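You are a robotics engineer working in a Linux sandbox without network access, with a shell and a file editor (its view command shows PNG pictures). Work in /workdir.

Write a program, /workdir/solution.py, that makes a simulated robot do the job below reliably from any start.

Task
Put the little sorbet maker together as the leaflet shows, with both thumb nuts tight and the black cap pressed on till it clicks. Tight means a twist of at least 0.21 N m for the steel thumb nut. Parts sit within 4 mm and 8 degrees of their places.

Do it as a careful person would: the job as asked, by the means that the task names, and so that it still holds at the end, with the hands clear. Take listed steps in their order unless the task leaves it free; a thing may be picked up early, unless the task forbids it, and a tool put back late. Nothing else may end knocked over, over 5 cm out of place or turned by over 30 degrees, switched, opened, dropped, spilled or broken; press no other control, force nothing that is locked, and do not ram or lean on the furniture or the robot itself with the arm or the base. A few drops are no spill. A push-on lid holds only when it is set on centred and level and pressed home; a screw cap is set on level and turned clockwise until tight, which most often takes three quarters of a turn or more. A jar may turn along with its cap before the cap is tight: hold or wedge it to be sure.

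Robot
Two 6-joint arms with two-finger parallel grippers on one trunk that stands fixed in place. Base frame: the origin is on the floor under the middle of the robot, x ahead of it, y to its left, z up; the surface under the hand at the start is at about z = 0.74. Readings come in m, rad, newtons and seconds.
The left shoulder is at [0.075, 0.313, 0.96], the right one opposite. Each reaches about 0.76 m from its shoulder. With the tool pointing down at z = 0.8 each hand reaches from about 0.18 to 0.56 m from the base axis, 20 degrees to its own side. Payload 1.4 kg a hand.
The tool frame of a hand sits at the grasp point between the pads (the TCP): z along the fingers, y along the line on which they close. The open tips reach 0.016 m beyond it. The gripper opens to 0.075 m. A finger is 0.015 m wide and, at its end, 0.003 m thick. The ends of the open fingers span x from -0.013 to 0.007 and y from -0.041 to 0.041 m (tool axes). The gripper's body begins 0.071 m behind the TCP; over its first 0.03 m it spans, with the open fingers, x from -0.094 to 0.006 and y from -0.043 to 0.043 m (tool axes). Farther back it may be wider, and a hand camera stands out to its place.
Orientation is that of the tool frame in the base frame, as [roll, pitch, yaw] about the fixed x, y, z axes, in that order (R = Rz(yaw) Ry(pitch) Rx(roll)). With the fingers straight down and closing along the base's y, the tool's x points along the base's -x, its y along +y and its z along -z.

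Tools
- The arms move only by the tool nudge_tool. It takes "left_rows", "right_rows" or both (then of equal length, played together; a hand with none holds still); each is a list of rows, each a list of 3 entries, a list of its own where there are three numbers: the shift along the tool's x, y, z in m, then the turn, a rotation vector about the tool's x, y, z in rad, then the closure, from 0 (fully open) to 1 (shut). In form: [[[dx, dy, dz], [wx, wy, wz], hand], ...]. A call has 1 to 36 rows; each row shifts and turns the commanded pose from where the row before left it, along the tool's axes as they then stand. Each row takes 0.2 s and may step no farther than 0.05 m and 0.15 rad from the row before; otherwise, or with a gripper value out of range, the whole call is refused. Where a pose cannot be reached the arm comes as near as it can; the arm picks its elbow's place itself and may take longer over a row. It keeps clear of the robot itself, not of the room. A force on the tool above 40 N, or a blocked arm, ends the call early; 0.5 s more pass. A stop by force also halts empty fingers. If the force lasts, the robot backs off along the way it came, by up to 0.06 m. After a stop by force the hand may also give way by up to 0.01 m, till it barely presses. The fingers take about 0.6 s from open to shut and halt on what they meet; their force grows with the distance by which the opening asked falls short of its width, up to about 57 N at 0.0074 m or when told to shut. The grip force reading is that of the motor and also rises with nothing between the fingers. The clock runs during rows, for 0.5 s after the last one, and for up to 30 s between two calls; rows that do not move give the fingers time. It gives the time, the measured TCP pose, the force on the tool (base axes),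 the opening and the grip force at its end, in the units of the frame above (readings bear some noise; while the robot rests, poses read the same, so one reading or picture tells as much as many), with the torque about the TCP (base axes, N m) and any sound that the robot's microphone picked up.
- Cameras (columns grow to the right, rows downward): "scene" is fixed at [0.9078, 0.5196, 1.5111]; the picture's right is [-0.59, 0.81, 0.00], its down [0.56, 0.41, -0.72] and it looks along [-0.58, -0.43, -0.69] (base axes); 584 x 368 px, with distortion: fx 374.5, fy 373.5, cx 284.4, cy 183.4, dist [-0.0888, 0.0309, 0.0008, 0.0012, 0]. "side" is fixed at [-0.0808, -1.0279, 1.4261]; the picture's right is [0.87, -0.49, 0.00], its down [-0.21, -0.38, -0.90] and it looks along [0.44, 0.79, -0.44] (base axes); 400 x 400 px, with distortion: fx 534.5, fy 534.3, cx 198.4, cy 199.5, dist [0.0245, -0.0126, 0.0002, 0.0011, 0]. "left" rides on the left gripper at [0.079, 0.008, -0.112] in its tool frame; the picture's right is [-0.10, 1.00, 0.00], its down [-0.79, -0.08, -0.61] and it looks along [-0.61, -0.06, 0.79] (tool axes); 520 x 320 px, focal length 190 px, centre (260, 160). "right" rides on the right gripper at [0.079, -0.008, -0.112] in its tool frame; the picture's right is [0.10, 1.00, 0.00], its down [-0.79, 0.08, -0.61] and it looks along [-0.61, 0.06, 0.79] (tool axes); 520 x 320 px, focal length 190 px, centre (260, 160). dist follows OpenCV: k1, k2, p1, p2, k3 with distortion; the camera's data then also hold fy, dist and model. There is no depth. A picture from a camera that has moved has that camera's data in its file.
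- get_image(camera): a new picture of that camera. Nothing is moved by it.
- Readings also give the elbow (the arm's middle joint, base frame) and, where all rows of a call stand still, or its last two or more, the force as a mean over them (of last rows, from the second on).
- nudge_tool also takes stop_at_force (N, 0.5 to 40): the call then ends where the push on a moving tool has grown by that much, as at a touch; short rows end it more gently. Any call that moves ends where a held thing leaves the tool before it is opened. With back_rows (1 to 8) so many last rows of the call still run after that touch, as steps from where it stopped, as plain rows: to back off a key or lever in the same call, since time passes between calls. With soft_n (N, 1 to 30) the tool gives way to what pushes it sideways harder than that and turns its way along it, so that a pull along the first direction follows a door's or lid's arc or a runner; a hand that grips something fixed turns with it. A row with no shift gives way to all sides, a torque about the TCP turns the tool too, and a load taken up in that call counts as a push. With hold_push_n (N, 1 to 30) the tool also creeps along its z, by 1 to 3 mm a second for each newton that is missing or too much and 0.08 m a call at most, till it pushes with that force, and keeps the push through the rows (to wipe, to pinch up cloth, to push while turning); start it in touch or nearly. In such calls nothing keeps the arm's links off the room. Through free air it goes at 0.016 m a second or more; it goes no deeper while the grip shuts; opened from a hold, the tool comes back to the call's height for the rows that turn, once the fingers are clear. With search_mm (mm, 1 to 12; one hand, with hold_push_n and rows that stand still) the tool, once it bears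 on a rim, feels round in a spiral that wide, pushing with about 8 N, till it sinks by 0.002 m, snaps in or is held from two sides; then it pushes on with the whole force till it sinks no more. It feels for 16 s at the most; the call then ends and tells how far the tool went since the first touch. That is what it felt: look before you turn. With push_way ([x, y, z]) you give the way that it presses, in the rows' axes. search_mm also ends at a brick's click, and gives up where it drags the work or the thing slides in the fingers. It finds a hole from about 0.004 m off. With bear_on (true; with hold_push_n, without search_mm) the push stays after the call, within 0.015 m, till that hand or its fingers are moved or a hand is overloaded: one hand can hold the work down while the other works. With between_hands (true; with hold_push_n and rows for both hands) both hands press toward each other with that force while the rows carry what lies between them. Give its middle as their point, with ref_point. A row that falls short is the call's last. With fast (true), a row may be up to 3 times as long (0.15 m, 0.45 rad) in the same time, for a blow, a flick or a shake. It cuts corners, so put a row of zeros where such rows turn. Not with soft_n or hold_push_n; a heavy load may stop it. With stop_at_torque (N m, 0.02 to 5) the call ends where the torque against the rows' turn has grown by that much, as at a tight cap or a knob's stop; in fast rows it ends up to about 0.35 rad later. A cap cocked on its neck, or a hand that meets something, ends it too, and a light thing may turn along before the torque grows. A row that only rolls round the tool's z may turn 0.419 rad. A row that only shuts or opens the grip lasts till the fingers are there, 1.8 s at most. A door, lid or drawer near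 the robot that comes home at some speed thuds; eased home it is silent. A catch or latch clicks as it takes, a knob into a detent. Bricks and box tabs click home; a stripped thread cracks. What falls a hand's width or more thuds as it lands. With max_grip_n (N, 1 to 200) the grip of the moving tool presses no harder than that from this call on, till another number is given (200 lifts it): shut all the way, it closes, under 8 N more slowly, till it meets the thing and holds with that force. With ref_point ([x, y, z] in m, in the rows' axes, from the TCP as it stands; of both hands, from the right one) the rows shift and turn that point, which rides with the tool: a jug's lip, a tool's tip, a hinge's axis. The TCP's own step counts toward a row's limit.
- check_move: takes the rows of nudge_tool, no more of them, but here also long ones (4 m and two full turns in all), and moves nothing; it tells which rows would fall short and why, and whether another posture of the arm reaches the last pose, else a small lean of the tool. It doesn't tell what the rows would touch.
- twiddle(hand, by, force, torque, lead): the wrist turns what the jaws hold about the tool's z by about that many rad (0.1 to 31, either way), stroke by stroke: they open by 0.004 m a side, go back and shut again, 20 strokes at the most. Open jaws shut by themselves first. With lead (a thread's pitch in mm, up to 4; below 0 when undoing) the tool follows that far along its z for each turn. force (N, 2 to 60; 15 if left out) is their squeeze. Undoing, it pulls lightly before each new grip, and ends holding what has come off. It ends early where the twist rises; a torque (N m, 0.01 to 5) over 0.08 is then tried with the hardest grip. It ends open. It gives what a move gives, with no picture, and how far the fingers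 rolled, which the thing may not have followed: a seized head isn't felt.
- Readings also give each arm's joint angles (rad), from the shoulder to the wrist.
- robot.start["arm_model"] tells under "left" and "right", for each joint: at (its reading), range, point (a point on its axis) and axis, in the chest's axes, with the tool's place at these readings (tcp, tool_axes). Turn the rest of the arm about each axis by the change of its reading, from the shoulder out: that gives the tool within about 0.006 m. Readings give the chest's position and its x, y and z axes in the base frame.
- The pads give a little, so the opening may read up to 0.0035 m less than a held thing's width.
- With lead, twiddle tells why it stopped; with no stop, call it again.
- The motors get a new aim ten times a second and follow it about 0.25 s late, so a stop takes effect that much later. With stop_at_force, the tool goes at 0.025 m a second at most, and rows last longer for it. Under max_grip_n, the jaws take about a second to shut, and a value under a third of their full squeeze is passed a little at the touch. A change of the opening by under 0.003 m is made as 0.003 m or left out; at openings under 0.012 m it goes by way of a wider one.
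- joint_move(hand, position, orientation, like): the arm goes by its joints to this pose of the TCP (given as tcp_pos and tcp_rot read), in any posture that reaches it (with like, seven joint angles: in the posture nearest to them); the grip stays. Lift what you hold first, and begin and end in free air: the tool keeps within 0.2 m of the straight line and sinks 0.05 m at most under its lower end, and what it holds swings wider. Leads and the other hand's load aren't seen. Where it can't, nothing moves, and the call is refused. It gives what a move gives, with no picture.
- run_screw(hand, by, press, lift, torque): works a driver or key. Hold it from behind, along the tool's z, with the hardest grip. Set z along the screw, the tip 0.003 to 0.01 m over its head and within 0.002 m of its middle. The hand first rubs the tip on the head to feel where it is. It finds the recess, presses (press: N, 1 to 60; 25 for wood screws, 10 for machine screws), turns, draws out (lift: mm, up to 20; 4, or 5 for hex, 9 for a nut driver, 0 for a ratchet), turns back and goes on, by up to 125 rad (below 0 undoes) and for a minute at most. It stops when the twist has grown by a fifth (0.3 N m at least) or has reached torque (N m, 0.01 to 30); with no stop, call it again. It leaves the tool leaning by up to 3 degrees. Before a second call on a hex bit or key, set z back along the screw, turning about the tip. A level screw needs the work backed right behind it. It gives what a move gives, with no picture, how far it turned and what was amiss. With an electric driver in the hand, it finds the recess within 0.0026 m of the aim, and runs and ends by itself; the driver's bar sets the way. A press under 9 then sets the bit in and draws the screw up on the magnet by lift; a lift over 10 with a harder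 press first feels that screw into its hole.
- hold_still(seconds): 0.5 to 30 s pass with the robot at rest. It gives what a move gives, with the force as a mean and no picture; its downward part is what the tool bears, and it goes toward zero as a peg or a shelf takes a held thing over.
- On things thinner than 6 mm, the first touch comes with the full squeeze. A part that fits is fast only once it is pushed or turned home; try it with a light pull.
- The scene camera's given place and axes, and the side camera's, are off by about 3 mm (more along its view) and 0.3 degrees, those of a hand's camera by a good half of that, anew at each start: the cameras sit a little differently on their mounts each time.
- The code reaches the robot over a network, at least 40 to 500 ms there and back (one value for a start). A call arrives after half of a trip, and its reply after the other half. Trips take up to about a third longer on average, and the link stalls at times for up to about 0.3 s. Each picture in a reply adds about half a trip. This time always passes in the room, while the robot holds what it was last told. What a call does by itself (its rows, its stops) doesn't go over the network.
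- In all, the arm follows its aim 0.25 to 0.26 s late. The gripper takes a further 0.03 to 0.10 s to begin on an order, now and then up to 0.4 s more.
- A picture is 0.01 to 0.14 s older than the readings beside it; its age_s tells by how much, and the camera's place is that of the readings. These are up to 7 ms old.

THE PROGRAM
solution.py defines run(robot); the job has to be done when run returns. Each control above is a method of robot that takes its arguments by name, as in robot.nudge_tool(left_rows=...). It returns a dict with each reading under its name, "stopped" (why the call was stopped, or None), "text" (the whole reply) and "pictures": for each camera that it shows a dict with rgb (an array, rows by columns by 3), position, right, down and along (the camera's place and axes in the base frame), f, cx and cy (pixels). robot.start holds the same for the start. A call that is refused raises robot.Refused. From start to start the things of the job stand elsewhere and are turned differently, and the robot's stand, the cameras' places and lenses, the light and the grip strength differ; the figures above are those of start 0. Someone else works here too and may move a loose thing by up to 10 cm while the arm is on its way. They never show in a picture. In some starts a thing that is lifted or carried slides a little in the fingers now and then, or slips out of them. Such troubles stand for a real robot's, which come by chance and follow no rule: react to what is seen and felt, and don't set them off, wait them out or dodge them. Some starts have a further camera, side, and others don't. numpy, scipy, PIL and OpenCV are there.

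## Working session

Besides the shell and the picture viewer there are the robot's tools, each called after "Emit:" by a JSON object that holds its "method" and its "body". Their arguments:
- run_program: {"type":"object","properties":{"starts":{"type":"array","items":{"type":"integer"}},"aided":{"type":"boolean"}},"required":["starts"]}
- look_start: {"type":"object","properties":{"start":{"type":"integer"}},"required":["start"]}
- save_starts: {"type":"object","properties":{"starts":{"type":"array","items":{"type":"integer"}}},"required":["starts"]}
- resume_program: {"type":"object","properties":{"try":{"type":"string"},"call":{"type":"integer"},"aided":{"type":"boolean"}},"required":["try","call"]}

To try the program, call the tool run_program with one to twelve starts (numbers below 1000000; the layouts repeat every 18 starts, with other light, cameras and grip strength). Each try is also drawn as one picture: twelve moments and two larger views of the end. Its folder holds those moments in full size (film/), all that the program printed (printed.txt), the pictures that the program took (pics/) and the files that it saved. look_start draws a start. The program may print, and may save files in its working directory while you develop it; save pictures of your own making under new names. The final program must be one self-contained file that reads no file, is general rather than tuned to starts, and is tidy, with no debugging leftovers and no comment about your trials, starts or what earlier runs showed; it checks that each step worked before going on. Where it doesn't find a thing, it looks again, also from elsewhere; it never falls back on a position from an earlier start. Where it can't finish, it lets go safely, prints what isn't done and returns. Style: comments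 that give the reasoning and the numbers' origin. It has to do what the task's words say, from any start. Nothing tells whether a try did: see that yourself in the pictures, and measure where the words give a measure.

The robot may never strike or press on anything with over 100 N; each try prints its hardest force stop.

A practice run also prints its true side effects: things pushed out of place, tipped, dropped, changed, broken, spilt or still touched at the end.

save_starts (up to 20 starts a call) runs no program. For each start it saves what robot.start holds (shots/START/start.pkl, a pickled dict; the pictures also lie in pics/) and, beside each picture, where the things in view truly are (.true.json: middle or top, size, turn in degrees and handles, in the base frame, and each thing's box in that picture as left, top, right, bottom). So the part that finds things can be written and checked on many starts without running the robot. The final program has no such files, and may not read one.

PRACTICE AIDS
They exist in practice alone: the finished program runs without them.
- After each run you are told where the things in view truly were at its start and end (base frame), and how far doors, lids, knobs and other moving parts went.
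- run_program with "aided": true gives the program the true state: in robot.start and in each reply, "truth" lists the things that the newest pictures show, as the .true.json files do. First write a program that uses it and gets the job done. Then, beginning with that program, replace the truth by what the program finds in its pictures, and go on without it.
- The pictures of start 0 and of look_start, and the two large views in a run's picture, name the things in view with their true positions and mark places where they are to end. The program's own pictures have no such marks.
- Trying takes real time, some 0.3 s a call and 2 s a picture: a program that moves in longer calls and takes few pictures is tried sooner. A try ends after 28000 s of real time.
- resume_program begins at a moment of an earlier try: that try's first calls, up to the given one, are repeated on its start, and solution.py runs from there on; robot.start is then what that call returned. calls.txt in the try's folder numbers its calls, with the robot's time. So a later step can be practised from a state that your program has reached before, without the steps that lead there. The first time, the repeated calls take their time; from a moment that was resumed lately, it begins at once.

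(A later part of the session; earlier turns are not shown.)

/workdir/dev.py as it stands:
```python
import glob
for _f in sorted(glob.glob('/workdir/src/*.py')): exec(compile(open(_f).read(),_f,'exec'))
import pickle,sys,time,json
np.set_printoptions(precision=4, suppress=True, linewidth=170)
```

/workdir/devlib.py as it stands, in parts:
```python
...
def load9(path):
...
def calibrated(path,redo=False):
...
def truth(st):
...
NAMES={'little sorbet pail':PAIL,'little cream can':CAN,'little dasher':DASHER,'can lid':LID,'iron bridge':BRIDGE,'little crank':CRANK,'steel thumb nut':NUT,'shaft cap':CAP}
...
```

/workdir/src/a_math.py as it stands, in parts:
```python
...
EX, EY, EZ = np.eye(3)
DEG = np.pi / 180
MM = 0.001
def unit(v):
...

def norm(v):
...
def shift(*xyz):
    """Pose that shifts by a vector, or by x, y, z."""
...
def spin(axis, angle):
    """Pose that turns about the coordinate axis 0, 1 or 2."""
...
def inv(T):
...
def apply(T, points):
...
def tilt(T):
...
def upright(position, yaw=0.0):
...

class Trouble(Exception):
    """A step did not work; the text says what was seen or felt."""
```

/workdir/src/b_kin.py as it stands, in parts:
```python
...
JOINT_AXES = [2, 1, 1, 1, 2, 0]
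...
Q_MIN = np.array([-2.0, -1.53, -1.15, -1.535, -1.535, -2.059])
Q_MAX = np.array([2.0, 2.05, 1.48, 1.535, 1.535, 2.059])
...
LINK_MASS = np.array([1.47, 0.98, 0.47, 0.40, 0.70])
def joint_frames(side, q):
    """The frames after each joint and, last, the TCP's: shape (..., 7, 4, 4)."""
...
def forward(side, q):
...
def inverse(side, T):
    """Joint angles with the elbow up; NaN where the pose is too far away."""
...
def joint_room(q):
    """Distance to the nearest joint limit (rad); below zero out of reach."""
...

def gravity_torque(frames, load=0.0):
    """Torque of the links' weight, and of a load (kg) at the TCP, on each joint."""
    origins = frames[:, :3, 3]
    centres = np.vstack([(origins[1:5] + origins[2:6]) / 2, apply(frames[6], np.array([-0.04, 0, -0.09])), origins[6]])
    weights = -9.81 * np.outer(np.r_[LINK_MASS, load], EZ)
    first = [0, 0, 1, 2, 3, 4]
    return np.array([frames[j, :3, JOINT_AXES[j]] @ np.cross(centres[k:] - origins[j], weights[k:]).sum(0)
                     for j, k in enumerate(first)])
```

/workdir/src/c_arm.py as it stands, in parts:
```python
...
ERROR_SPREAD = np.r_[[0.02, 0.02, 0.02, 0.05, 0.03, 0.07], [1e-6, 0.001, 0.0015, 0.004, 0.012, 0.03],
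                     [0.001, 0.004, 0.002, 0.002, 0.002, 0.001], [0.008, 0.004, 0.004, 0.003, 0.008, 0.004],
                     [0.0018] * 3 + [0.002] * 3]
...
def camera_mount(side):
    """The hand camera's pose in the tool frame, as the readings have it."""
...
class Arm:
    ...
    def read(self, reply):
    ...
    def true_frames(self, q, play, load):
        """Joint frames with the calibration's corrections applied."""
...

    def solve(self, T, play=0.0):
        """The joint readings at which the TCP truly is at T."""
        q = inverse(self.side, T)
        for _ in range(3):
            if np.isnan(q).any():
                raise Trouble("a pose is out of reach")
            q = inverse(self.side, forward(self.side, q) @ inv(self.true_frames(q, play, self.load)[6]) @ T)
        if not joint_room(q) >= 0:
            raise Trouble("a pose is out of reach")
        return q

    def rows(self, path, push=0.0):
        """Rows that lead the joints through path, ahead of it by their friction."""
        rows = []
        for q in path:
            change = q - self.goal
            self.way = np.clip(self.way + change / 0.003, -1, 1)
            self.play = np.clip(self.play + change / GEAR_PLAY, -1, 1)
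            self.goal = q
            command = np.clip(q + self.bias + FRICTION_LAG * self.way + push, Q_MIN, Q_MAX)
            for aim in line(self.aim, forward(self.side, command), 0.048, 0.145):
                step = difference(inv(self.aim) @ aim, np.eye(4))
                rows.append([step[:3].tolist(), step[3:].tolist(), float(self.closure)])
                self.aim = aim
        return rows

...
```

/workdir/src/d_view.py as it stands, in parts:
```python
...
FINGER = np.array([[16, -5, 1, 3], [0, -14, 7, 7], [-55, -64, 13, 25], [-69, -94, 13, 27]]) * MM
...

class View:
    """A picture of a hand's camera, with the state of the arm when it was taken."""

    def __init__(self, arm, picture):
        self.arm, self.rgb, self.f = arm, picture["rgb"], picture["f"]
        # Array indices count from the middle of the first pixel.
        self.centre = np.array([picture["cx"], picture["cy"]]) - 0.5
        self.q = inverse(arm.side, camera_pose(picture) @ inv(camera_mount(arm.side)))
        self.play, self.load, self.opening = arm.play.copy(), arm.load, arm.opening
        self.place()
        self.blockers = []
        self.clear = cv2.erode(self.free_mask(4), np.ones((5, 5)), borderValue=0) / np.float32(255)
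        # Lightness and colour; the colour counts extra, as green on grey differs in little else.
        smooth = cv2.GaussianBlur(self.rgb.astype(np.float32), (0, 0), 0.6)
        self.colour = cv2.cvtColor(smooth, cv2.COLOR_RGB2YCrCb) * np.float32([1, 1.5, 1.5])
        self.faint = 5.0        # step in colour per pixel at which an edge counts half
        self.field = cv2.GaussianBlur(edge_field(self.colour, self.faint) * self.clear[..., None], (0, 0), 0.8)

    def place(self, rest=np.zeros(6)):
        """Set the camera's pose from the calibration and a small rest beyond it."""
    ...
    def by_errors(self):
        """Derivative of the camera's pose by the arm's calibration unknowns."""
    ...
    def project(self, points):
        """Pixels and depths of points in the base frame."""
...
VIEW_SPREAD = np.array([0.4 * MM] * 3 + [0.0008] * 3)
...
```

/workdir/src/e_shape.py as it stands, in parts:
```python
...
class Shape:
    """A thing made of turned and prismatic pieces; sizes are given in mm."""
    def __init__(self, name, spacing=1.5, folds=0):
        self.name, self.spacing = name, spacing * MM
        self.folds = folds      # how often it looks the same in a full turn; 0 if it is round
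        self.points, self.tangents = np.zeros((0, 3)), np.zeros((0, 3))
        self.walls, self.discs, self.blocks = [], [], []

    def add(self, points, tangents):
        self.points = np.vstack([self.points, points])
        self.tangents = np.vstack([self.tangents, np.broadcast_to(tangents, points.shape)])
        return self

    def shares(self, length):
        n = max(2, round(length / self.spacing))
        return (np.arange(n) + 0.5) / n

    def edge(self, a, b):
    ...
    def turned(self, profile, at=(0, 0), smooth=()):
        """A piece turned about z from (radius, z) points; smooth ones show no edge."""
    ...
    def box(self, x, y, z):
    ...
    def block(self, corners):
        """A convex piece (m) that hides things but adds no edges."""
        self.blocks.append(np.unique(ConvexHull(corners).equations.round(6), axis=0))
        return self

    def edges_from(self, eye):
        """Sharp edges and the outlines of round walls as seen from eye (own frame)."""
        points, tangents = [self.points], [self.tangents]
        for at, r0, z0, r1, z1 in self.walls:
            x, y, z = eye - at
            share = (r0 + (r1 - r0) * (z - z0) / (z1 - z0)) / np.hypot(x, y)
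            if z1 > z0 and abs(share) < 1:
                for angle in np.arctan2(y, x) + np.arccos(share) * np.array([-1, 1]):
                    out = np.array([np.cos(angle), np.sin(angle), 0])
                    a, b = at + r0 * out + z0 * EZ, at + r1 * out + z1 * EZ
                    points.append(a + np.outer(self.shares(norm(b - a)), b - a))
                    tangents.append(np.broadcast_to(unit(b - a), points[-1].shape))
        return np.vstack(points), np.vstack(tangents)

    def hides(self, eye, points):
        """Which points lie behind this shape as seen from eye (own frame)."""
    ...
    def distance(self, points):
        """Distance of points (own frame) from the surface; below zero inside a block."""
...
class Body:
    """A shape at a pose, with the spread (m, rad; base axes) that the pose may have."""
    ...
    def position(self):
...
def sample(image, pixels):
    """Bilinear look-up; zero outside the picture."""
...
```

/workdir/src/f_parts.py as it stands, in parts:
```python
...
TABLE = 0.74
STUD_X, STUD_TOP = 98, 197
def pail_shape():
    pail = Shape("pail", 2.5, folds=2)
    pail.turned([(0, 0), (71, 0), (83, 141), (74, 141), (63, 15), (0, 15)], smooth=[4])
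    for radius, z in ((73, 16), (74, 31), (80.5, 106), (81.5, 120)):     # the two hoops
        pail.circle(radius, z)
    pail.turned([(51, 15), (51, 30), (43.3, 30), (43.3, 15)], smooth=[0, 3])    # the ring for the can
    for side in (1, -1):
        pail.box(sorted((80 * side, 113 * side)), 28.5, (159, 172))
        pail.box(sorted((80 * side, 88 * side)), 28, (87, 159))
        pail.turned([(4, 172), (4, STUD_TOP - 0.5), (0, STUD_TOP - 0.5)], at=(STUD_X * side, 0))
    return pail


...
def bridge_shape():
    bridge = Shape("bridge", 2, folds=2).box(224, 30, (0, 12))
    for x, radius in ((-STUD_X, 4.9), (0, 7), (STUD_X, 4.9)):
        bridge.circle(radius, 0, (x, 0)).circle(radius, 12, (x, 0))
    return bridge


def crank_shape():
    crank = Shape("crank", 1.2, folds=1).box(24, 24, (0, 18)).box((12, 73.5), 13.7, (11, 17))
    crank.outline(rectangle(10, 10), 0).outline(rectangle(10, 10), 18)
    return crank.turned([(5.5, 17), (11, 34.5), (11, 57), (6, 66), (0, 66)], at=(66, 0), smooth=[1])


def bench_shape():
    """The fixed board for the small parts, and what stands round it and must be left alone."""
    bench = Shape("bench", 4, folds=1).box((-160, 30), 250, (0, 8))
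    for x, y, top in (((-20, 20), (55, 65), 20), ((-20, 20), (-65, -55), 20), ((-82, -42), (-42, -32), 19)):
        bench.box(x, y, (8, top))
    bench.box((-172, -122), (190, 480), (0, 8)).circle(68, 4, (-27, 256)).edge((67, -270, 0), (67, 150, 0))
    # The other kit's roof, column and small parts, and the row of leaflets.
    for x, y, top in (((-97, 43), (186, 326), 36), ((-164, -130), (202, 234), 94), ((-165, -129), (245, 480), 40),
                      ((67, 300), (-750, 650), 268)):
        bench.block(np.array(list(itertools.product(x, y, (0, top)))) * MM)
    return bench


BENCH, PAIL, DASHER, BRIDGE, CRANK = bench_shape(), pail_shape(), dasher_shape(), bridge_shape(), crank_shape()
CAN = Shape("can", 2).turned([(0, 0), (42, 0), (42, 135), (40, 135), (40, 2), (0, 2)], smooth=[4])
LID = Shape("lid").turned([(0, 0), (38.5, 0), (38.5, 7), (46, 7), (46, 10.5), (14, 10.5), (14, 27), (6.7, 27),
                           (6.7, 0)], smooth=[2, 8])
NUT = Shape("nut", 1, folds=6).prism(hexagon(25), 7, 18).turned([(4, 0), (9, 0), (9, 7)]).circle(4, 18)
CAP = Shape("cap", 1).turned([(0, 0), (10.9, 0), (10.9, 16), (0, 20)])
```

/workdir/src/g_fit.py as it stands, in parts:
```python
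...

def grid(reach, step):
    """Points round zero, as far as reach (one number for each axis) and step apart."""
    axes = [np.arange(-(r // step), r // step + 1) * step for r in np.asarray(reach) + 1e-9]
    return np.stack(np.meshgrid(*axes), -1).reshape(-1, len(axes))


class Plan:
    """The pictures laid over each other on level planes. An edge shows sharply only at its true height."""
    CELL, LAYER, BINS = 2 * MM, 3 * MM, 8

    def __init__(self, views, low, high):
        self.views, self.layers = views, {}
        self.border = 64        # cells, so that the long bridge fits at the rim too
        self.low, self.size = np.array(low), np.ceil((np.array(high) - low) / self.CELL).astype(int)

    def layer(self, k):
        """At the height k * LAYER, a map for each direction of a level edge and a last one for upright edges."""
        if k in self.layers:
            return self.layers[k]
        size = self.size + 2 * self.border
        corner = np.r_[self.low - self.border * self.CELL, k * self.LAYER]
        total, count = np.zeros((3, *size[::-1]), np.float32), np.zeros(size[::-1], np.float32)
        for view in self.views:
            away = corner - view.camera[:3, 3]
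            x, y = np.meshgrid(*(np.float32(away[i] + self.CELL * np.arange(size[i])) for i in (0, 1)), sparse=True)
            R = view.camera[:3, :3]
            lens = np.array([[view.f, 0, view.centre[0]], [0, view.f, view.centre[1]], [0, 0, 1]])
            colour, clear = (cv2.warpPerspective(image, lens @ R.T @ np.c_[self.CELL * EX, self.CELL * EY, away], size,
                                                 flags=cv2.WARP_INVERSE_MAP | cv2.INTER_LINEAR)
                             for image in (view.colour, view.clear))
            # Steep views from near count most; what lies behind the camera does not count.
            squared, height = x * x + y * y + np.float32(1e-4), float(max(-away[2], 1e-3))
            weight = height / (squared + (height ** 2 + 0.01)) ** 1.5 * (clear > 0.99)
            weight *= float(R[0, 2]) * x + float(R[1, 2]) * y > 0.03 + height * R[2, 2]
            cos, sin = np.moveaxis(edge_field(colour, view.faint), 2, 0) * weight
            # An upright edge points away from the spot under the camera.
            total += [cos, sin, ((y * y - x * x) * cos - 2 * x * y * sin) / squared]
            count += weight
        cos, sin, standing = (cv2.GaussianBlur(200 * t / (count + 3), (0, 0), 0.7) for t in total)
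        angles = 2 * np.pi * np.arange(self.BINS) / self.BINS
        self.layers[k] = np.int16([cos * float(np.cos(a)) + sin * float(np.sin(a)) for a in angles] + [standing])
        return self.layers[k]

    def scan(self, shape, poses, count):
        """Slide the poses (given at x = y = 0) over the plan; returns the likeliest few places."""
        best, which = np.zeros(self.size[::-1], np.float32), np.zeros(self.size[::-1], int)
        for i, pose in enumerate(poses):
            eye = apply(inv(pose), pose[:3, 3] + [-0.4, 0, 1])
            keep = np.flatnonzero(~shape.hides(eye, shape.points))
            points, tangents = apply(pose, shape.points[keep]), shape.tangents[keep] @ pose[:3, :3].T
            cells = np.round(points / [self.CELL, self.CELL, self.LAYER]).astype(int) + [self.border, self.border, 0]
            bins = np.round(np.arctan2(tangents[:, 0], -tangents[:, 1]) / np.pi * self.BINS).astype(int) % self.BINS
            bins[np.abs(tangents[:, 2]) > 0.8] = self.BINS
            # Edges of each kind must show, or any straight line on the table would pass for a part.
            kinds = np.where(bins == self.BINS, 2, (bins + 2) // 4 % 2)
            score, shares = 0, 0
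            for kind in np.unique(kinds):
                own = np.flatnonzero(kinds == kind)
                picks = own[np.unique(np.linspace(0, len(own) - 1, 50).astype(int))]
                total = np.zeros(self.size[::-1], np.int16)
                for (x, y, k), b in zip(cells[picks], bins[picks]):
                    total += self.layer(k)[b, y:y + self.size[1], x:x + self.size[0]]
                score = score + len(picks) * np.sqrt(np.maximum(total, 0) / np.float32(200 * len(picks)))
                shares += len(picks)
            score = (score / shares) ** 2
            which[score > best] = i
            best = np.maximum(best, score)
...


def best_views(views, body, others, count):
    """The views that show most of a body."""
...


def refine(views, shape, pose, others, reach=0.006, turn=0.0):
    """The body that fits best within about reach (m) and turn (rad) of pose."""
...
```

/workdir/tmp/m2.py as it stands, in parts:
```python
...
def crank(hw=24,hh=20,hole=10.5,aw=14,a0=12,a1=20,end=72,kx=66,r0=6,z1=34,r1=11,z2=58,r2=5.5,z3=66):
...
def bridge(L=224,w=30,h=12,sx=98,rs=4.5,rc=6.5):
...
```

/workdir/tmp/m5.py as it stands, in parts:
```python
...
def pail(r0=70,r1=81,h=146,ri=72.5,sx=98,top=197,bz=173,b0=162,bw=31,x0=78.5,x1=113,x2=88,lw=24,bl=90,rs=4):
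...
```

```bash
cd /workdir; python3 - <<'E'
def sub(path,*pairs):
    s=open(path).read()
    for a,b in pairs:
        assert a in s,(path,a); s=s.replace(a,b)
    open(path,'w').write(s)
sub('src/d_view.py',('''        self.faint = 5.0 ''','''        # How green, red and black each pixel is, from 0 to 1. The wood's redness is 0.4, the knob's 0.9.
        lightness = self.colour[..., 0]
        redness = (self.colour[..., 1] / 1.5 - 128) / (lightness + 10)
        self.tints = np.clip(np.dstack([-8 * redness - 0.6, 6 * redness - 2.9, 2.5 - lightness / 30]), 0, 1)
        self.faint = 5.0 '''),
('class View:','GREEN, RED, BLACK = range(3)\n\n\nclass View:'))
sub('src/e_shape.py',('self.walls, self.discs, self.blocks = [], [], []','self.walls, self.discs, self.blocks, self.spots = [], [], [], {}'),
('''    def edges_from(''','''    def paint(self, tint, spots):
        """Spots inside the thing that show this tint from every side."""
        self.spots[tint] = np.array(spots) * MM
        return self

    def edges_from('''))
sub('src/f_parts.py',('''at=(STUD_X * side, 0))
    return pail''','''at=(STUD_X * side, 0))
    return pail.paint(GREEN, [(x, y, 166) for x in (-106, -87, 87, 106) for y in (-9, 9)])'''),
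('''(x, 0))
    return bridge''','''(x, 0))
    return bridge.paint(GREEN, [(x, y, 8) for x in (-80, -55, -25, 25, 55, 80) for y in (-7, 7)])'''),
('''    return crank.turned(''','''    crank.paint(GREEN, [(-8, 0, 9), (0, 8, 9), (0, -8, 9), (20, 0, 14), (35, 0, 14)])
    crank.paint(RED, [(66, 0, z) for z in (32, 40, 48, 56)])
    return crank.turned('''),
('''(10.9, 16), (0, 20)])''','''(10.9, 16), (0, 20)]).paint(BLACK, grid([5, 5, 0], 5) + [0, 0, 10])'''))
s=open('src/g_fit.py').read()
g=s[s.index('def grid'):s.index('class Plan')]; s=s.replace(g,''); open('src/g_fit.py','w').write(s)
sub('src/a_math.py',('class Trouble',g+'class Trouble'))
sub('src/g_fit.py',
('a map for each direction of a level edge and a last one for upright edges."""','maps of level edges by direction, of upright edges, and of the tints."""'),
('np.zeros((3, *size[::-1]), np.float32)','np.zeros((6, *size[::-1]), np.float32)'),
('''            colour, clear = (cv2.warpPerspective(image, lens @ R.T @ np.c_[self.CELL * EX, self.CELL * EY, away], size,
                                                 flags=cv2.WARP_INVERSE_MAP | cv2.INTER_LINEAR)
                             for image in (view.colour, view.clear))
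''','''            warp = lens @ R.T @ np.c_[self.CELL * EX, self.CELL * EY, away]
            colour, tints, clear = (cv2.warpPerspective(image, warp, size, flags=cv2.WARP_INVERSE_MAP | cv2.INTER_LINEAR)
                                    for image in (view.colour, view.tints, view.clear))
'''),
('''            total += [cos, sin, ((y * y - x * x) * cos - 2 * x * y * sin) / squared]
''','''            total[:3] += [cos, sin, ((y * y - x * x) * cos - 2 * x * y * sin) / squared]
            total[3:] += np.moveaxis(tints, 2, 0) * weight
'''),
('cos, sin, standing = (','cos, sin, *others = ('),('+ [standing])','+ others)'))
s=open('src/g_fit.py').read()
a=s.index('    def scan'); b=s.index('def best_views')
s=s[:a]+'''    def scan(self, shape, poses, others, count):
        """Slide the poses (given at x = y = 0) over the plan; returns the likeliest few free places."""
        best, which = np.zeros(self.size[::-1], np.float32), np.zeros(self.size[::-1], int)
        for i, pose in enumerate(poses):
            eye = apply(inv(pose), pose[:3, 3] + [-0.4, 0, 1])
            points, tangents = shape.edges_from(eye)
            keep = ~shape.hides(eye, points)
            points, tangents = points[keep], tangents[keep] @ pose[:3, :3].T
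            maps = np.round(np.arctan2(tangents[:, 0], -tangents[:, 1]) / np.pi * self.BINS).astype(int) % self.BINS
            steep = np.abs(tangents[:, 2]) > 0.8
            maps[steep] = self.BINS
            # Signs of each kind must show, or any straight line on the table would pass for a part.
            kinds = [(points[own], maps[own], own.mean() ** 0.5)
                     for own in (steep, ~steep & ((maps + 2) % 8 < 4), ~steep & ((maps + 2) % 8 >= 4)) if own.any()]
            kinds += [(spots, np.full(len(spots), self.BINS + 1 + tint), 0.4) for tint, spots in shape.spots.items()]
            score = 0
            for points, maps, weight in kinds:
                picks = np.unique(np.linspace(0, len(points) - 1, 60).astype(int))
                cells = np.round(apply(pose, points[picks]) / [self.CELL, self.CELL, self.LAYER]).astype(int)
                total = np.zeros(self.size[::-1], np.int16)
                for (x, y, k), m in zip(cells + [self.border, self.border, 0], maps[picks]):
                    total += self.layer(k)[m, y:y + self.size[1], x:x + self.size[0]]
                score = score + weight * cv2.log(np.maximum(total, 0) / np.float32(200 * len(picks)) + np.float32(0.03))
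            score = np.exp(score / sum(weight for *_, weight in kinds))
            which[score > best] = i
            best = np.maximum(best, score)
        y, x = np.nonzero(best == cv2.dilate(best, np.ones((9, 9))))
        places = (shift(*(self.low + self.CELL * np.array([x[k], y[k]])), 0) @ poses[which[y[k], x[k]]]
                  for k in np.argsort(-best[y, x])[:500])
        return list(itertools.islice((pose for pose in places if has_room(shape, pose, others)), count))


def has_room(shape, pose, others):
    """Whether a shape's middle keeps out of the other things."""
    middle = apply(pose, shape.points.mean(0, keepdims=True))
    return all(other.shape.distance(apply(inv(other.pose), middle))[0] > 2 * MM for other in others)


def tinted(views, body):
    """How well the tint that shows least is seen where the body should have it (0 to 1)."""
    shares = [1.0]
    for tint, spots in body.shape.spots.items():
        pixels = [view.project(apply(body.pose, spots))[0] for view in views]
        clear = np.array([sample(view.clear, p) for view, p in zip(views, pixels)])
        seen = np.array([sample(view.tints, p)[:, tint] for view, p in zip(views, pixels)])
        shares.append((clear * seen).sum() / (clear.sum() + 0.1))
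    return min(shares)


'''+s[b:]
open('src/g_fit.py','w').write(s)
sub('src/g_fit.py',('self.border = 64        # cells, so that the long bridge fits at the rim too','self.border = 64        # cells, so that the long bridge fits at the rim too'))
E
cat >> devlib.py <<'E'
def sub(path,*pairs):
    s=open(path).read()
    for a,b in pairs:
        assert s.count(a)==1,(path,s.count(a),a); s=s.replace(a,b)
    open(path,'w').write(s)
E
cat > sub.py <<'E'
def sub(path,*pairs):
    s=open(path).read()
    for a,b in pairs:
        assert s.count(a)==1,(path,s.count(a),a); s=s.replace(a,b)
    open(path,'w').write(s)
def between(path,a,b,new):
    s=open(path).read(); assert s.count(a)==1,(path,s.count(a),a); i=s.index(a); j=s.index(b,i+1) if b else len(s)
    open(path,'w').write(s[:i]+new+s[j:])
E
cat > tmp/s1.py <<'E'
import sys; sys.path.insert(0,'/workdir')
from devlib import *
BOARD=Shape('board',2,folds=1).box((-160,30),250,(0,8))
for path in ['005_start0','005_start1','005_start9','005_start16']:
    st,A,V=calibrated(f'runs/{path}/log.pkl'); tr=truth(st); V=V[:11]+V[26:37]; print(path)
    t0=time.time(); plan=Plan(V,(.2,-.58),(.68,.58)); plan.border=100
    c=plan.scan(BOARD,[upright([0,0,TABLE],y*DEG) for y in range(-4,5)],[],4); B=[refine(V,BENCH,P,[]) for P in c]; print('  ',[(b.position[:2].round(3).tolist(),round(float(b.score),2)) for b in B]); found=[max(B,key=lambda b:b.score)]
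    for S in (PAIL,CAN,LID,DASHER,BRIDGE,CRANK,CAP,NUT):
        name=[k for k in NAMES if NAMES[k] is S][0]
        t0=time.time(); step={'pail':3,'dasher':8,'bridge':2,'crank':4,'nut':12}.get(S.name,360)
        yaws=np.arange(0,360/max(S.folds,1),step)*DEG; zs={'bridge':[.02,.014,.008],'crank':[0,.008],'nut':[0,.008],'cap':[0,.008]}.get(S.name,[0])
        poses=[upright([0,0,TABLE+z],y)@spin(1,t*DEG) for z in zs for y in yaws for t in([0,9] if S is CRANK else [0])]
        c=plan.scan(S,poses,found,6); o=[]; t1=time.time(); B=[]
        for P in c:
            b=refine(V,S,P,found); B.append(b)
            d=min(norm(apply(b.pose,middle(S))-t['centre']) for t in tr[name]); o.append('%.2f/%.2f%s'%(b.score,tinted(best_views(V,b,found,7),b),'*%.1f t%d'%(d*1e3,tilt(b.pose)/DEG) if d<.015 else ''))
        found.append(max(B,key=lambda b:b.score))
        print('  ',S.name,[t['tilt'] for t in tr[name]],' '.join(o),'%.1fs %.1fs'%(t1-t0,time.time()-t1))
E
python3 tmp/s1.py
```

```text
005_start0
   [([0.516, 0.276], 0.5), ([0.411, 0.281], 0.27), ([0.411, 0.03], 0.3), ([0.51, 0.526], 0.37)]
   pail [0] 0.71/1.00*0.8 t0 0.26/1.00 0.19/1.00 0.17/1.00 0.19/1.00 0.21/1.00 20.5s 2.1s
   can [0] 0.74/1.00*1.6 t0 0.34/1.00 0.38/1.00 0.23/1.00 0.33/1.00 0.28/1.00 0.0s 1.0s
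   lid [0] 0.84/1.00*1.0 t0 0.31/1.00 0.32/1.00 0.19/1.00 0.25/1.00 0.22/1.00 0.0s 1.0s
   dasher [0] 0.61/1.00*1.3 t0 0.23/1.00 0.23/1.00 0.23/1.00 0.24/1.00 0.23/1.00 0.1s 2.3s
   bridge [0] 0.76/1.00*0.3 t0 0.37/1.00 0.37/1.00 0.36/1.00 0.36/1.00 0.37/1.00 0.9s 1.2s
   crank [9] 0.43/0.00 0.16/0.00 0.22/0.00 0.15/0.00 0.21/0.00 0.17/0.00 2.0s 1.4s
   cap [0] 0.82/1.00*6.1 t3 0.45/0.65 0.00/0.24 0.47/0.84 0.23/0.00 0.61/0.08 0.0s 0.7s
   nut [0, 63] 0.73/1.00*1.3 t1 0.38/1.00 0.43/1.00*13.5 t4 0.41/1.00*12.1 t3 0.43/1.00 0.14/1.00 0.0s 0.9s
005_start1
   [([0.567, 0.278], 0.55), ([0.458, 0.278], 0.27), ([0.603, 0.528], 0.35), ([0.552, 0.528], 0.33)]
   pail [0] 0.73/1.00*1.8 t0 0.21/1.00 0.22/1.00 0.25/1.00 0.26/1.00 0.26/1.00 16.8s 2.0s
   can [0] 0.63/1.00*0.3 t1 0.37/1.00 0.36/1.00 0.34/1.00 0.33/1.00 0.19/1.00 0.0s 1.0s
   lid [0] 0.89/1.00*0.6 t1 0.41/1.00 0.64/1.00 0.34/1.00 0.29/1.00 0.26/1.00 0.0s 1.1s
   dasher [0] 0.64/1.00*1.2 t0 0.26/1.00 0.27/1.00 0.27/1.00 0.25/1.00 0.21/1.00 0.1s 2.4s
   bridge [0] 0.82/1.00*1.0 t0 0.39/1.00 0.69/1.00*14.9 t1 0.35/1.00 0.38/1.00 0.37/1.00 0.9s 1.3s
   crank [9] 0.74/0.00*1.1 t8 0.45/0.00*11.8 t8 0.43/0.00 0.41/0.00 0.43/0.00 0.43/0.00 2.0s 1.5s
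   cap [0] 0.73/0.99*1.1 t4 0.38/0.35 0.45/0.53 0.22/0.12 0.41/0.40 0.00/0.00 0.0s 0.8s
   nut [0, 0] 0.73/1.00*1.0 t2 0.65/1.00*1.4 t3 0.60/1.00 0.30/1.00 0.38/1.00 0.18/1.00 0.0s 1.1s
005_start9
   [([0.465, 0.226], 0.52), ([0.503, 0.478], 0.3), ([0.46, 0.476], 0.31), ([0.501, 0.228], 0.3)]
   pail [0] 0.69/1.00*1.2 t0 0.21/1.00 0.12/1.00 0.20/1.00 0.20/1.00 0.16/1.00 17.6s 1.9s
   can [0] 0.63/1.00*1.3 t0 0.31/1.00 0.18/1.00 0.28/1.00 0.20/1.00 0.36/1.00 0.0s 0.9s
   lid [0] 0.39/1.00 0.18/1.00 0.86/1.00*2.4 t1 0.18/1.00 0.30/1.00 0.30/1.00 0.0s 0.9s
   dasher [0] 0.24/1.00 0.59/1.00*0.9 t0 0.27/1.00 0.26/1.00 0.23/1.00 0.26/1.00 0.1s 2.0s
   bridge [0] 0.78/1.00*0.8 t0 0.46/1.00 0.62/1.00*11.6 t0 0.33/1.00 0.35/1.00 0.36/1.00 0.8s 1.1s
   crank [9] 0.69/0.00*0.7 t8 0.28/0.00 0.23/0.00 0.37/0.00 0.45/0.00 0.45/0.00 2.0s 1.3s
   cap [0] 0.68/1.00*1.3 t1 0.19/0.12 0.39/0.49 0.12/0.70 0.18/0.61 0.54/0.49 0.0s 0.7s
   nut [0, 0] 0.60/1.00*2.2 t5 0.66/1.00*1.4 t2 0.38/1.00 0.18/1.00 0.38/1.00 0.40/1.00 0.0s 1.0s
005_start16
   [([0.465, 0.126], 0.64), ([0.361, 0.126], 0.31), ([0.503, 0.378], 0.37), ([0.443, 0.129], 0.45)]
   pail [0] 0.77/1.00*0.6 t0 0.22/1.00 0.22/1.00 0.24/1.00 0.24/1.00 0.27/1.00 18.1s 2.0s
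   can [0] 0.72/1.00*1.7 t0 0.38/1.00 0.34/1.00 0.29/1.00 0.35/1.00 0.33/1.00 0.0s 0.9s
   lid [0] 0.76/1.00*1.2 t0 0.33/1.00 0.35/1.00 0.21/1.00 0.15/1.00 0.42/1.00 0.0s 1.0s
   dasher [0] 0.31/1.00 0.28/1.00 0.26/1.00 0.30/1.00 0.28/1.00 0.43/1.00 0.1s 2.2s
   bridge [0] 0.83/1.00*1.3 t0 0.45/1.00 0.64/1.00 0.44/1.00 0.63/1.00 0.48/1.00 0.9s 1.4s
   crank [9] 0.71/0.00*0.8 t8 0.22/0.00 0.22/0.00 0.20/0.00 0.28/0.00 0.41/0.00 2.2s 1.6s
   cap [27] 0.72/0.96*4.4 t19 0.74/0.96*1.0 t20 0.47/0.41 0.44/0.96 0.32/0.81 0.64/0.44 0.0s 0.9s
   nut [0, 0] 0.73/1.00*0.7 t0 0.71/1.00*0.4 t0 0.50/1.00 0.58/1.00 0.48/1.00 0.35/1.00 0.0s 1.1s
```

```bash
cd /workdir; python3 - <<'E'
from devlib import *
for path in ['005_start0','005_start1','005_start9','005_start16','009_start12']:
    st,A,V=calibrated(f'runs/{path}/log.pkl'); tr=truth(st); t=tr['little crank'][0]; P=upright(t['centre'],t['yaw']*DEG)@spin(1,t['tilt']*DEG)@shift(-middle(CRANK))
    for pt in([.066,0,.045],[.025,0,.014]):
        p=apply(P,np.array([pt])); c=np.array([sample(v.rgb,v.project(p)[0])[0] for v in V if sample(v.clear,v.project(p)[0])[0]>.99]).astype(np.float32)
        y=cv2.cvtColor(c[None],cv2.COLOR_RGB2YCrCb)[0]; print(path,np.median(c,0),np.median(y,0),end=' ')
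    print()
E
```

```text
005_start0 [133.  29.   1.] [ 56.121   54.3379 -30.0242] 005_start0 [38. 64. 19.] [ 50.943   -9.0121 -18.5954] 
005_start1 [159.5  38.   11.5] [ 70.6365  62.0504 -32.0665] 005_start1 [ 77. 116.  71.] [ 99.334  -17.8462 -15.4037] 
005_start9 [129.5  38.5   5.5] [ 64.765   49.2057 -33.2165] 005_start9 [ 80. 107.  63.] [ 93.683  -17.3221 -14.3794] 
005_start16 [147.  32.   6.] [ 64.894   59.7546 -32.7162] 005_start16 [ 62.5 113.   69. ] [ 93.034  -24.3377 -13.0397] 
009_start12 [183.  48.  11.] [ 84.44    72.7376 -37.9253] 009_start12 [52. 85. 31.] [ 69.349  -12.3604 -19.8886] 
```

```bash
cd /workdir; python3 - <<'E'
from sub import *
between('src/d_view.py','        # How green, red','        self.faint = ','''        # How green, red and black each pixel is, from 0 to 1. Wood has under 2.2 times as much red as green.
        r, g, b = np.moveaxis(smooth, 2, 0)
        self.tints = np.clip(np.dstack([14 * (g - r) / (r + g + 20) - 0.7, 8 * (r - 2.2 * g) / (r + g + b + 20) - 0.25,
                                        2.5 - smooth.max(2) / 35]), 0, 1)
''')
sub('src/g_fit.py',('''        self.border = 64        # cells, so that the long bridge fits at the rim too
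''',''),
('    CELL, LAYER, BINS = 2 * MM, 3 * MM, 8\n','    CELL, LAYER, BINS = 2 * MM, 3 * MM, 8\n    BORDER = 85     # empty cells all round, for shapes that stick out of the plan\n'),
('''        size = self.size + 2 * self.border
        corner = np.r_[self.low - self.border * self.CELL, k * self.LAYER]
''','''        size, corner = self.size, np.r_[self.low, k * self.LAYER]
'''),
('''        self.layers[k] = np.int16([cos * float(np.cos(a)) + sin * float(np.sin(a)) for a in angles] + others)
''','''        maps = np.int16([cos * float(np.cos(a)) + sin * float(np.sin(a)) for a in angles] + others)
        self.layers[k] = np.pad(maps, ((0, 0), (self.BORDER,) * 2, (self.BORDER,) * 2))
'''),('[self.border, self.border, 0]','[self.BORDER, self.BORDER, 0]'))
sub('src/e_shape.py',('''        self.walls, self.discs, self.blocks, self.spots = [], [], [], {}
''','''        self.walls, self.discs, self.blocks, self.spots = [], [], [], {}
        self.low, self.high = np.full(3, np.inf), np.full(3, -np.inf)
'''),('''np.broadcast_to(tangents, points.shape)])
        return self
''','''np.broadcast_to(tangents, points.shape)])
        return self.cover(points)

    def cover(self, points):
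        self.low, self.high = np.minimum(self.low, points.min(0)), np.maximum(self.high, points.max(0))
        return self
'''),('''.round(6), axis=0))
        return self
''','''.round(6), axis=0))
        return self.cover(corners)

    def slab(self, x, y, z):
        return self.block(np.array(list(itertools.product(x, y, z))) * MM)
'''))
sub('src/f_parts.py',("bench.block(np.array(list(itertools.product(x, y, (0, top)))) * MM)","bench.slab(x, y, (0, top))"))
E
cat > src/h_plan.py <<'E'

# ----------------------------------------------------------------------------
# Keeping clear of things. The arm is a set of balls: rows of x, y, z, radius.
# ----------------------------------------------------------------------------
FAR = 0.04          # clearance beyond this is not told apart
# The trunk's beam, its mast and the two arms' feet, as check_move shows them, with 8 mm to spare.
TRUNK = Shape("trunk").slab((-300, 158), (-545, 545), (0, 860)).slab((-200, -10), (-85, 85), (0, 2000))
for _y in (-300, 300):
    TRUNK.slab((0, 116), (_y - 56, _y + 56), (800, 1008))
OTHER_ARM_GAP = 0.04    # the robot stops an arm that comes this near the other


def hand_balls(opening):
    """The fingers as points, then the gripper's body, its motor and the camera on its rod (tool frame)."""
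    balls = []
    for z in np.r_[16, 11, 6, 0, -7:-70:-10.3] * MM:
        x0, x1, thick = (np.interp(-z, -FINGER[:, 0], FINGER[:, k]) for k in (1, 2, 3))
        # Far from the tips an error in the hand's lean tells more, so they get some room.
        balls += [[x, side * (opening / 2 + y), z, max(-0.06 * z, 0)] for side in (1, -1) for y in (0, thick)
                  for x in np.linspace(x0, x1, 2 + int((x1 - x0) / 0.016))]
    balls += [[x, y, -0.087, 0.023] for x in np.linspace(-0.078, -0.006, 4) for y in (-0.028, 0, 0.028)]
    balls += [[-0.044, 0, z, 0.038] for z in (-0.115, -0.14, -0.166)]
    balls += [[x, 0, -0.125, 0.014] for x in (0, 0.02, 0.04, 0.06)] + [[0.084, 0, -0.12, 0.026]]
    return np.array(balls)


def link_centres(frames, first, count):
    """Points along the link that starts at a joint."""
    share = np.linspace(0, 1, count)[:, None]
    return frames[..., first, None, :3, 3] * (1 - share) + frames[..., first + 1, None, :3, 3] * share


def arm_balls(frames, hand):
    """Centres and radii of the hand's balls and then of the wrist's, the forearm's and the upper arm's."""
    links = [link_centres(frames, 3, 3), link_centres(frames, 2, 8), link_centres(frames, 1, 8)]
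    return np.concatenate([apply(frames[..., 6, :, :], hand[:, :3])] + links, -2), np.r_[hand[:, 3], [0.042] * 19]


def gap_to(bodies, centres, radii):
    """The least gap between balls (..., n, 3) and bodies or the table."""
    gaps = np.minimum(centres[..., 2] - TABLE - radii, FAR)
    reach = np.broadcast_to(radii, gaps.shape)
    for body in bodies:
        back = inv(body.pose)
        own = (centres.reshape(-1, 3) @ back[:3, :3].T + back[:3, 3]).reshape(centres.shape)
        near = np.maximum(body.shape.low - own, own - body.shape.high).max(-1) < reach + FAR
        if near.any():
            gaps[near] = np.minimum(gaps[near], body.shape.distance(own[near]) - reach[near])
    return gaps.min(-1)


class Room:
    """The space that one arm has, among some bodies and the other arm in some postures."""

    def __init__(self, arm, bodies, opening, carried=None, other=None):
        self.arm, self.bodies = arm, bodies
        self.hand = hand_balls(opening)
        if carried is not None:
            self.hand = np.vstack([np.c_[carried, np.zeros(len(carried))], self.hand])
        # Nominal frames plus this shift are near enough the true ones for many postures at once.
        self.other = other

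    def gap(self, q):
        """Clearance (m) of each posture in q; below zero where it collides."""
        q = np.atleast_2d(q)
        centres, radii = arm_balls(self.arm.true_frames(q, 0.0, 0.0), self.hand)
        gaps = gap_to(self.bodies, centres[:, :-8], radii[:-8])
        # The robot judges its own body by its readings.
        frames = joint_frames(self.arm.side, q)
        centres = arm_balls(frames, self.hand)[0]
        gaps = np.minimum(gaps, gap_to([Body(TRUNK, np.eye(4))], centres[:, :-8], radii[:-8]) + 0.008)
        # Only the hand's outlying parts can meet the own arm.
        tips = np.linalg.norm(self.hand[:, :3] - [-0.044, 0, -0.166], axis=1) > 0.11
        some = np.flatnonzero(tips)[::-3]
        own = norm(centres[:, some, None] - centres[:, None, -16:]) - radii[some, None] - radii[-16:]
        gaps = np.minimum(gaps, own.min((1, 2)))
        if self.other is not None:
            some = np.flatnonzero((radii > 0.01) | (np.arange(len(radii)) % 8 == 0))
            for centre, radius in zip(*self.other):
                gaps = np.minimum(gaps, (norm(centres[:, some] - centre) - radii[some]).min(1) - radius - OTHER_ARM_GAP + 0.015)
        return gaps

    def route(self, start, goal, rng, wanted=0.018):
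        """Joint corners of a clear way, by two random trees grown toward each other."""
        ends = np.array([start, goal])
        end_gaps = self.gap(ends)

        def clear(a, b):
            # Near a tight start or goal the way may be as tight as they are.
            path = np.linspace(a, b, 2 + int(np.abs(b - a).max() / 0.025))
            needed = (end_gaps - 0.002 + 0.03 * np.abs(path[:, None] - ends).max(2)).min(1)
            return np.all(self.gap(path) >= np.minimum(needed, wanted))

        if clear(start, goal):
            return [goal]
        trees = [[[start]], [[goal]]]   # each node is kept as the way that leads to it
        for attempt in range(1500):
            mine, theirs = trees[attempt % 2], trees[1 - attempt % 2]
            sample_q = np.clip(start + rng.random() * (goal - start) + rng.normal(0, 0.45, 6), Q_MIN + 0.1, Q_MAX - 0.1)
            way = min(mine, key=lambda w: norm(w[-1] - sample_q))
            q = way[-1] + (sample_q - way[-1]) * min(1, rng.uniform(0.15, 0.7) / norm(sample_q - way[-1]))
            if not clear(way[-1], q):
                continue
            mine.append(way + [q])
            rest = min(theirs, key=lambda w: norm(w[-1] - q))
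            if clear(q, rest[-1]):
                corners = mine[-1] + rest[::-1] if attempt % 2 == 0 else rest + mine[-1][::-1]
                short = [0]
                while short[-1] < len(corners) - 1:
                    short.append(next(k for k in range(len(corners) - 1, short[-1], -1)
                                      if k == short[-1] + 1 or clear(corners[short[-1]], corners[k])))
                return [corners[k] for k in short[1:]]
        raise Trouble("no clear way was found")
E
python3 - <<'E'
from sub import *
sub('src/h_plan.py',('''        # Nominal frames plus this shift are near enough the true ones for many postures at once.
''',''))
between('src/b_kin.py','def gravity_torque',None,'''def gravity_torque(frames, load=0.0):
    """Torque of the links' weight, and of a load (kg) at the TCP, on each joint."""
    origins = frames[..., :3, 3]
    hand = apply(frames[..., 6, :, :], np.array([[-0.04, 0, -0.09], [0, 0, 0]]))
    centres = np.concatenate([(origins[..., 1:5, :] + origins[..., 2:6, :]) / 2, hand], -2)
    weights = -9.81 * np.r_[LINK_MASS, load]
    torques = []
    for j, first in enumerate([0, 0, 1, 2, 3, 4]):
        moment = weights[first:] @ (centres[..., first:, :] - origins[..., j, None, :])
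        torques.append((frames[..., j, :3, JOINT_AXES[j]] * np.cross(moment, EZ)).sum(-1))
    return np.stack(torques, -1)

''')
between('src/c_arm.py','    def solve','    def rows','''    def solve(self, T, play=0.0):
        """The joint readings at which the TCP truly is at T; NaN out of reach."""
        q = inverse(self.side, T)
        for _ in range(3):
            q = inverse(self.side, forward(self.side, q) @ inv(self.true_frames(q, play, self.load)[..., 6, :, :]) @ T)
        return q

''')
E
cat > tmp/sv.py <<'E'
import sys; sys.path.insert(0,'/workdir')
from devlib import *
st,A,V=load9('runs/005_start1/log.pkl'); a=A['left']; rng=np.random.default_rng(1)
UNK=Body(Shape('u').slab((180,900),(-800,800),(700,945)).slab((520,900),(-800,800),(700,1010)),np.eye(4))
room=Room(a,[UNK],0.075)
q=rng.uniform([-1.3,-.9,-1.0,-.3,-1.0,-1.6],[1.0,.9,1.0,1.4,1.0,1.6],(150000,6)); T=forward('left',q); C=T@camera_mount('left')
ok=(C[:,2,3]<1.22)&(C[:,2,3]>1.0)&(T[:,2,3]>0.97)&(C[:,2,2]<-0.15)&(C[:,0,3]>0.12)&(T[:,1,3]>-0.05)&(C[:,1,3]>0)&(C[:,1,3]<.58)&(C[:,2,1]>-0.1); q=q[ok]; print(len(q))
t0=time.time(); q=q[:6000]; g=np.concatenate([room.gap(x) for x in np.array_split(q,20)]); print(time.time()-t0); q=q[g>0.025]; print(len(q))
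pts=grid([.2,.5,0],.05)+[.42,0,.76]; pts=np.vstack([pts,grid([.12,.3,0],.06)+[.42,-.15,.9],grid([.12,.3,0],.06)+[.42,.15,.9]]); v=V[0]; clear=v.clear; W=[];Js=[];keep=[];Dr=[]
for k,x in enumerate(q):
    v.q=x; v.place(); px,d=v.project(pts); r=pts-v.camera[:3,3]; dist=norm(r)
    w=(sample(clear,px)>.99)*(d>.05)*(-r[:,2]/dist)**.5*(0.3/np.maximum(dist,.25))**2
    if w.sum()>35: W.append(w);Js.append(v.by_errors()/VIEW_SPREAD[:,None]); keep.append(k); Dr.append(unit(r))
q=q[keep];W=np.array(W);Js=np.array(Js);print(len(q))
mir=np.array([np.argmin(norm(pts-p*[1,-1,1])) for p in pts]); W=W+W[:,mir]
I=np.einsum('kia,kib->kab',Js,Js); I0=np.diag(ERROR_SPREAD**-2.)
# work poses
hp=lambda p,az,pi:shift(np.array(p,float))@spin(2,az)@spin(1,-pi)@spin(1,np.pi); Jw=[]
while len(Jw)<60:
    x=inverse('left',hp([rng.uniform(.28,.58),rng.uniform(-.1,.42),rng.choice([.76,.94])],rng.uniform(-1.5,1.5),rng.uniform(0,.8)))
    if joint_room(x)>.05: v.q=x; v.place(); Jw.append(v.by_errors()*np.array([1,1,1,.15,.15,.15])[:,None])
M=np.einsum('kia,kib->ab',np.array(Jw),np.array(Jw))/60
def cost(Is,Ws): return np.sqrt(np.einsum('...ab,ab->...',np.linalg.inv(Is+I0),M))*1e3, -np.log(.3+Ws).mean(-1)
N=12; sel=list(rng.choice(len(q),N))
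for it in range(5):
    for i in range(N):
        o=sel[:i]+sel[i+1:]; c1,c2=cost(I[o].sum(0)+I,W[o].sum(0)+W); sel[i]=int(np.argmin(np.log(c1)+1.2*c2))
    print(cost(I[sel].sum(0),W[sel].sum(0)),np.percentile(W[sel].sum(0),[0,10,50]))
Q=q[sel]; import itertools
order=list(range(N)); home=inverse('left',hp([.26,.48,1.05],.5,.3)); L=lambda o:np.abs(np.diff(np.vstack([Q[o],home]),axis=0)).max(1).sum()
for it in range(20000):
    i,j=sorted(rng.choice(N+1,2,replace=False)); o=order[:i]+order[i:j][::-1]+order[j:]
    if L(o)<L(order)+rng.exponential(.2*(1-it/15000) if it<15000 else 1e-9): order=o
Q=Q[order]; print(L(order)); print(np.round(Q,2).tolist()); print((forward('left',Q)@camera_mount('left'))[:,:3,3].round(2).tolist())
E
python3 tmp/sv.py
```

```text
12489
0.3680081367492676
4054
1971
(np.float64(0.6276753149736022), np.float64(-1.5923457084996586)) [0.7528 2.4953 4.6892]
(np.float64(0.6306136563254124), np.float64(-1.6088864944891166)) [1.2866 2.7872 4.5305]
(np.float64(0.6281573991246631), np.float64(-1.6117201550868538)) [1.388  2.7075 4.4118]
(np.float64(0.63009090076367), np.float64(-1.614975859290318)) [0.9264 2.5668 4.6616]
(np.float64(0.6233481551493932), np.float64(-1.608084689547794)) [0.9264 2.5539 4.5621]
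20.496557648449606
[[0.82, 0.38, -0.07, 1.38, -0.67, -1.46], [-0.3, -0.14, 0.82, -0.17, -0.79, -1.19], [-0.76, 0.32, -0.21, 1.28, -0.11, -1.09], [-0.81, 0.5, -0.44, 1.25, 0.03, -0.63], [-0.81, 0.5, -0.44, 1.25, 0.03, -0.63], [-0.05, 0.08, 0.03, 1.38, -0.26, 0.05], [-0.44, 0.17, 0.22, 1.28, 0.86, 0.44], [-0.24, -0.79, 0.28, 1.32, -0.11, 1.43], [-0.27, -0.47, 0.69, 0.72, 0.39, 1.47], [-0.62, -0.48, 0.74, 0.37, 0.02, 1.45], [-0.6, 0.31, 0.04, 1.35, 0.68, 1.42], [-0.55, 0.59, -0.57, 0.98, -0.44, 1.59]]
[[0.39, 0.46, 1.15], [0.23, 0.12, 1.05], [0.21, 0.0, 1.12], [0.24, 0.02, 1.08], [0.24, 0.02, 1.08], [0.24, 0.29, 1.12], [0.27, 0.29, 1.13], [0.19, 0.39, 1.21], [0.28, 0.38, 1.13], [0.33, 0.26, 1.11], [0.41, 0.22, 1.15], [0.55, 0.11, 1.09]]
```

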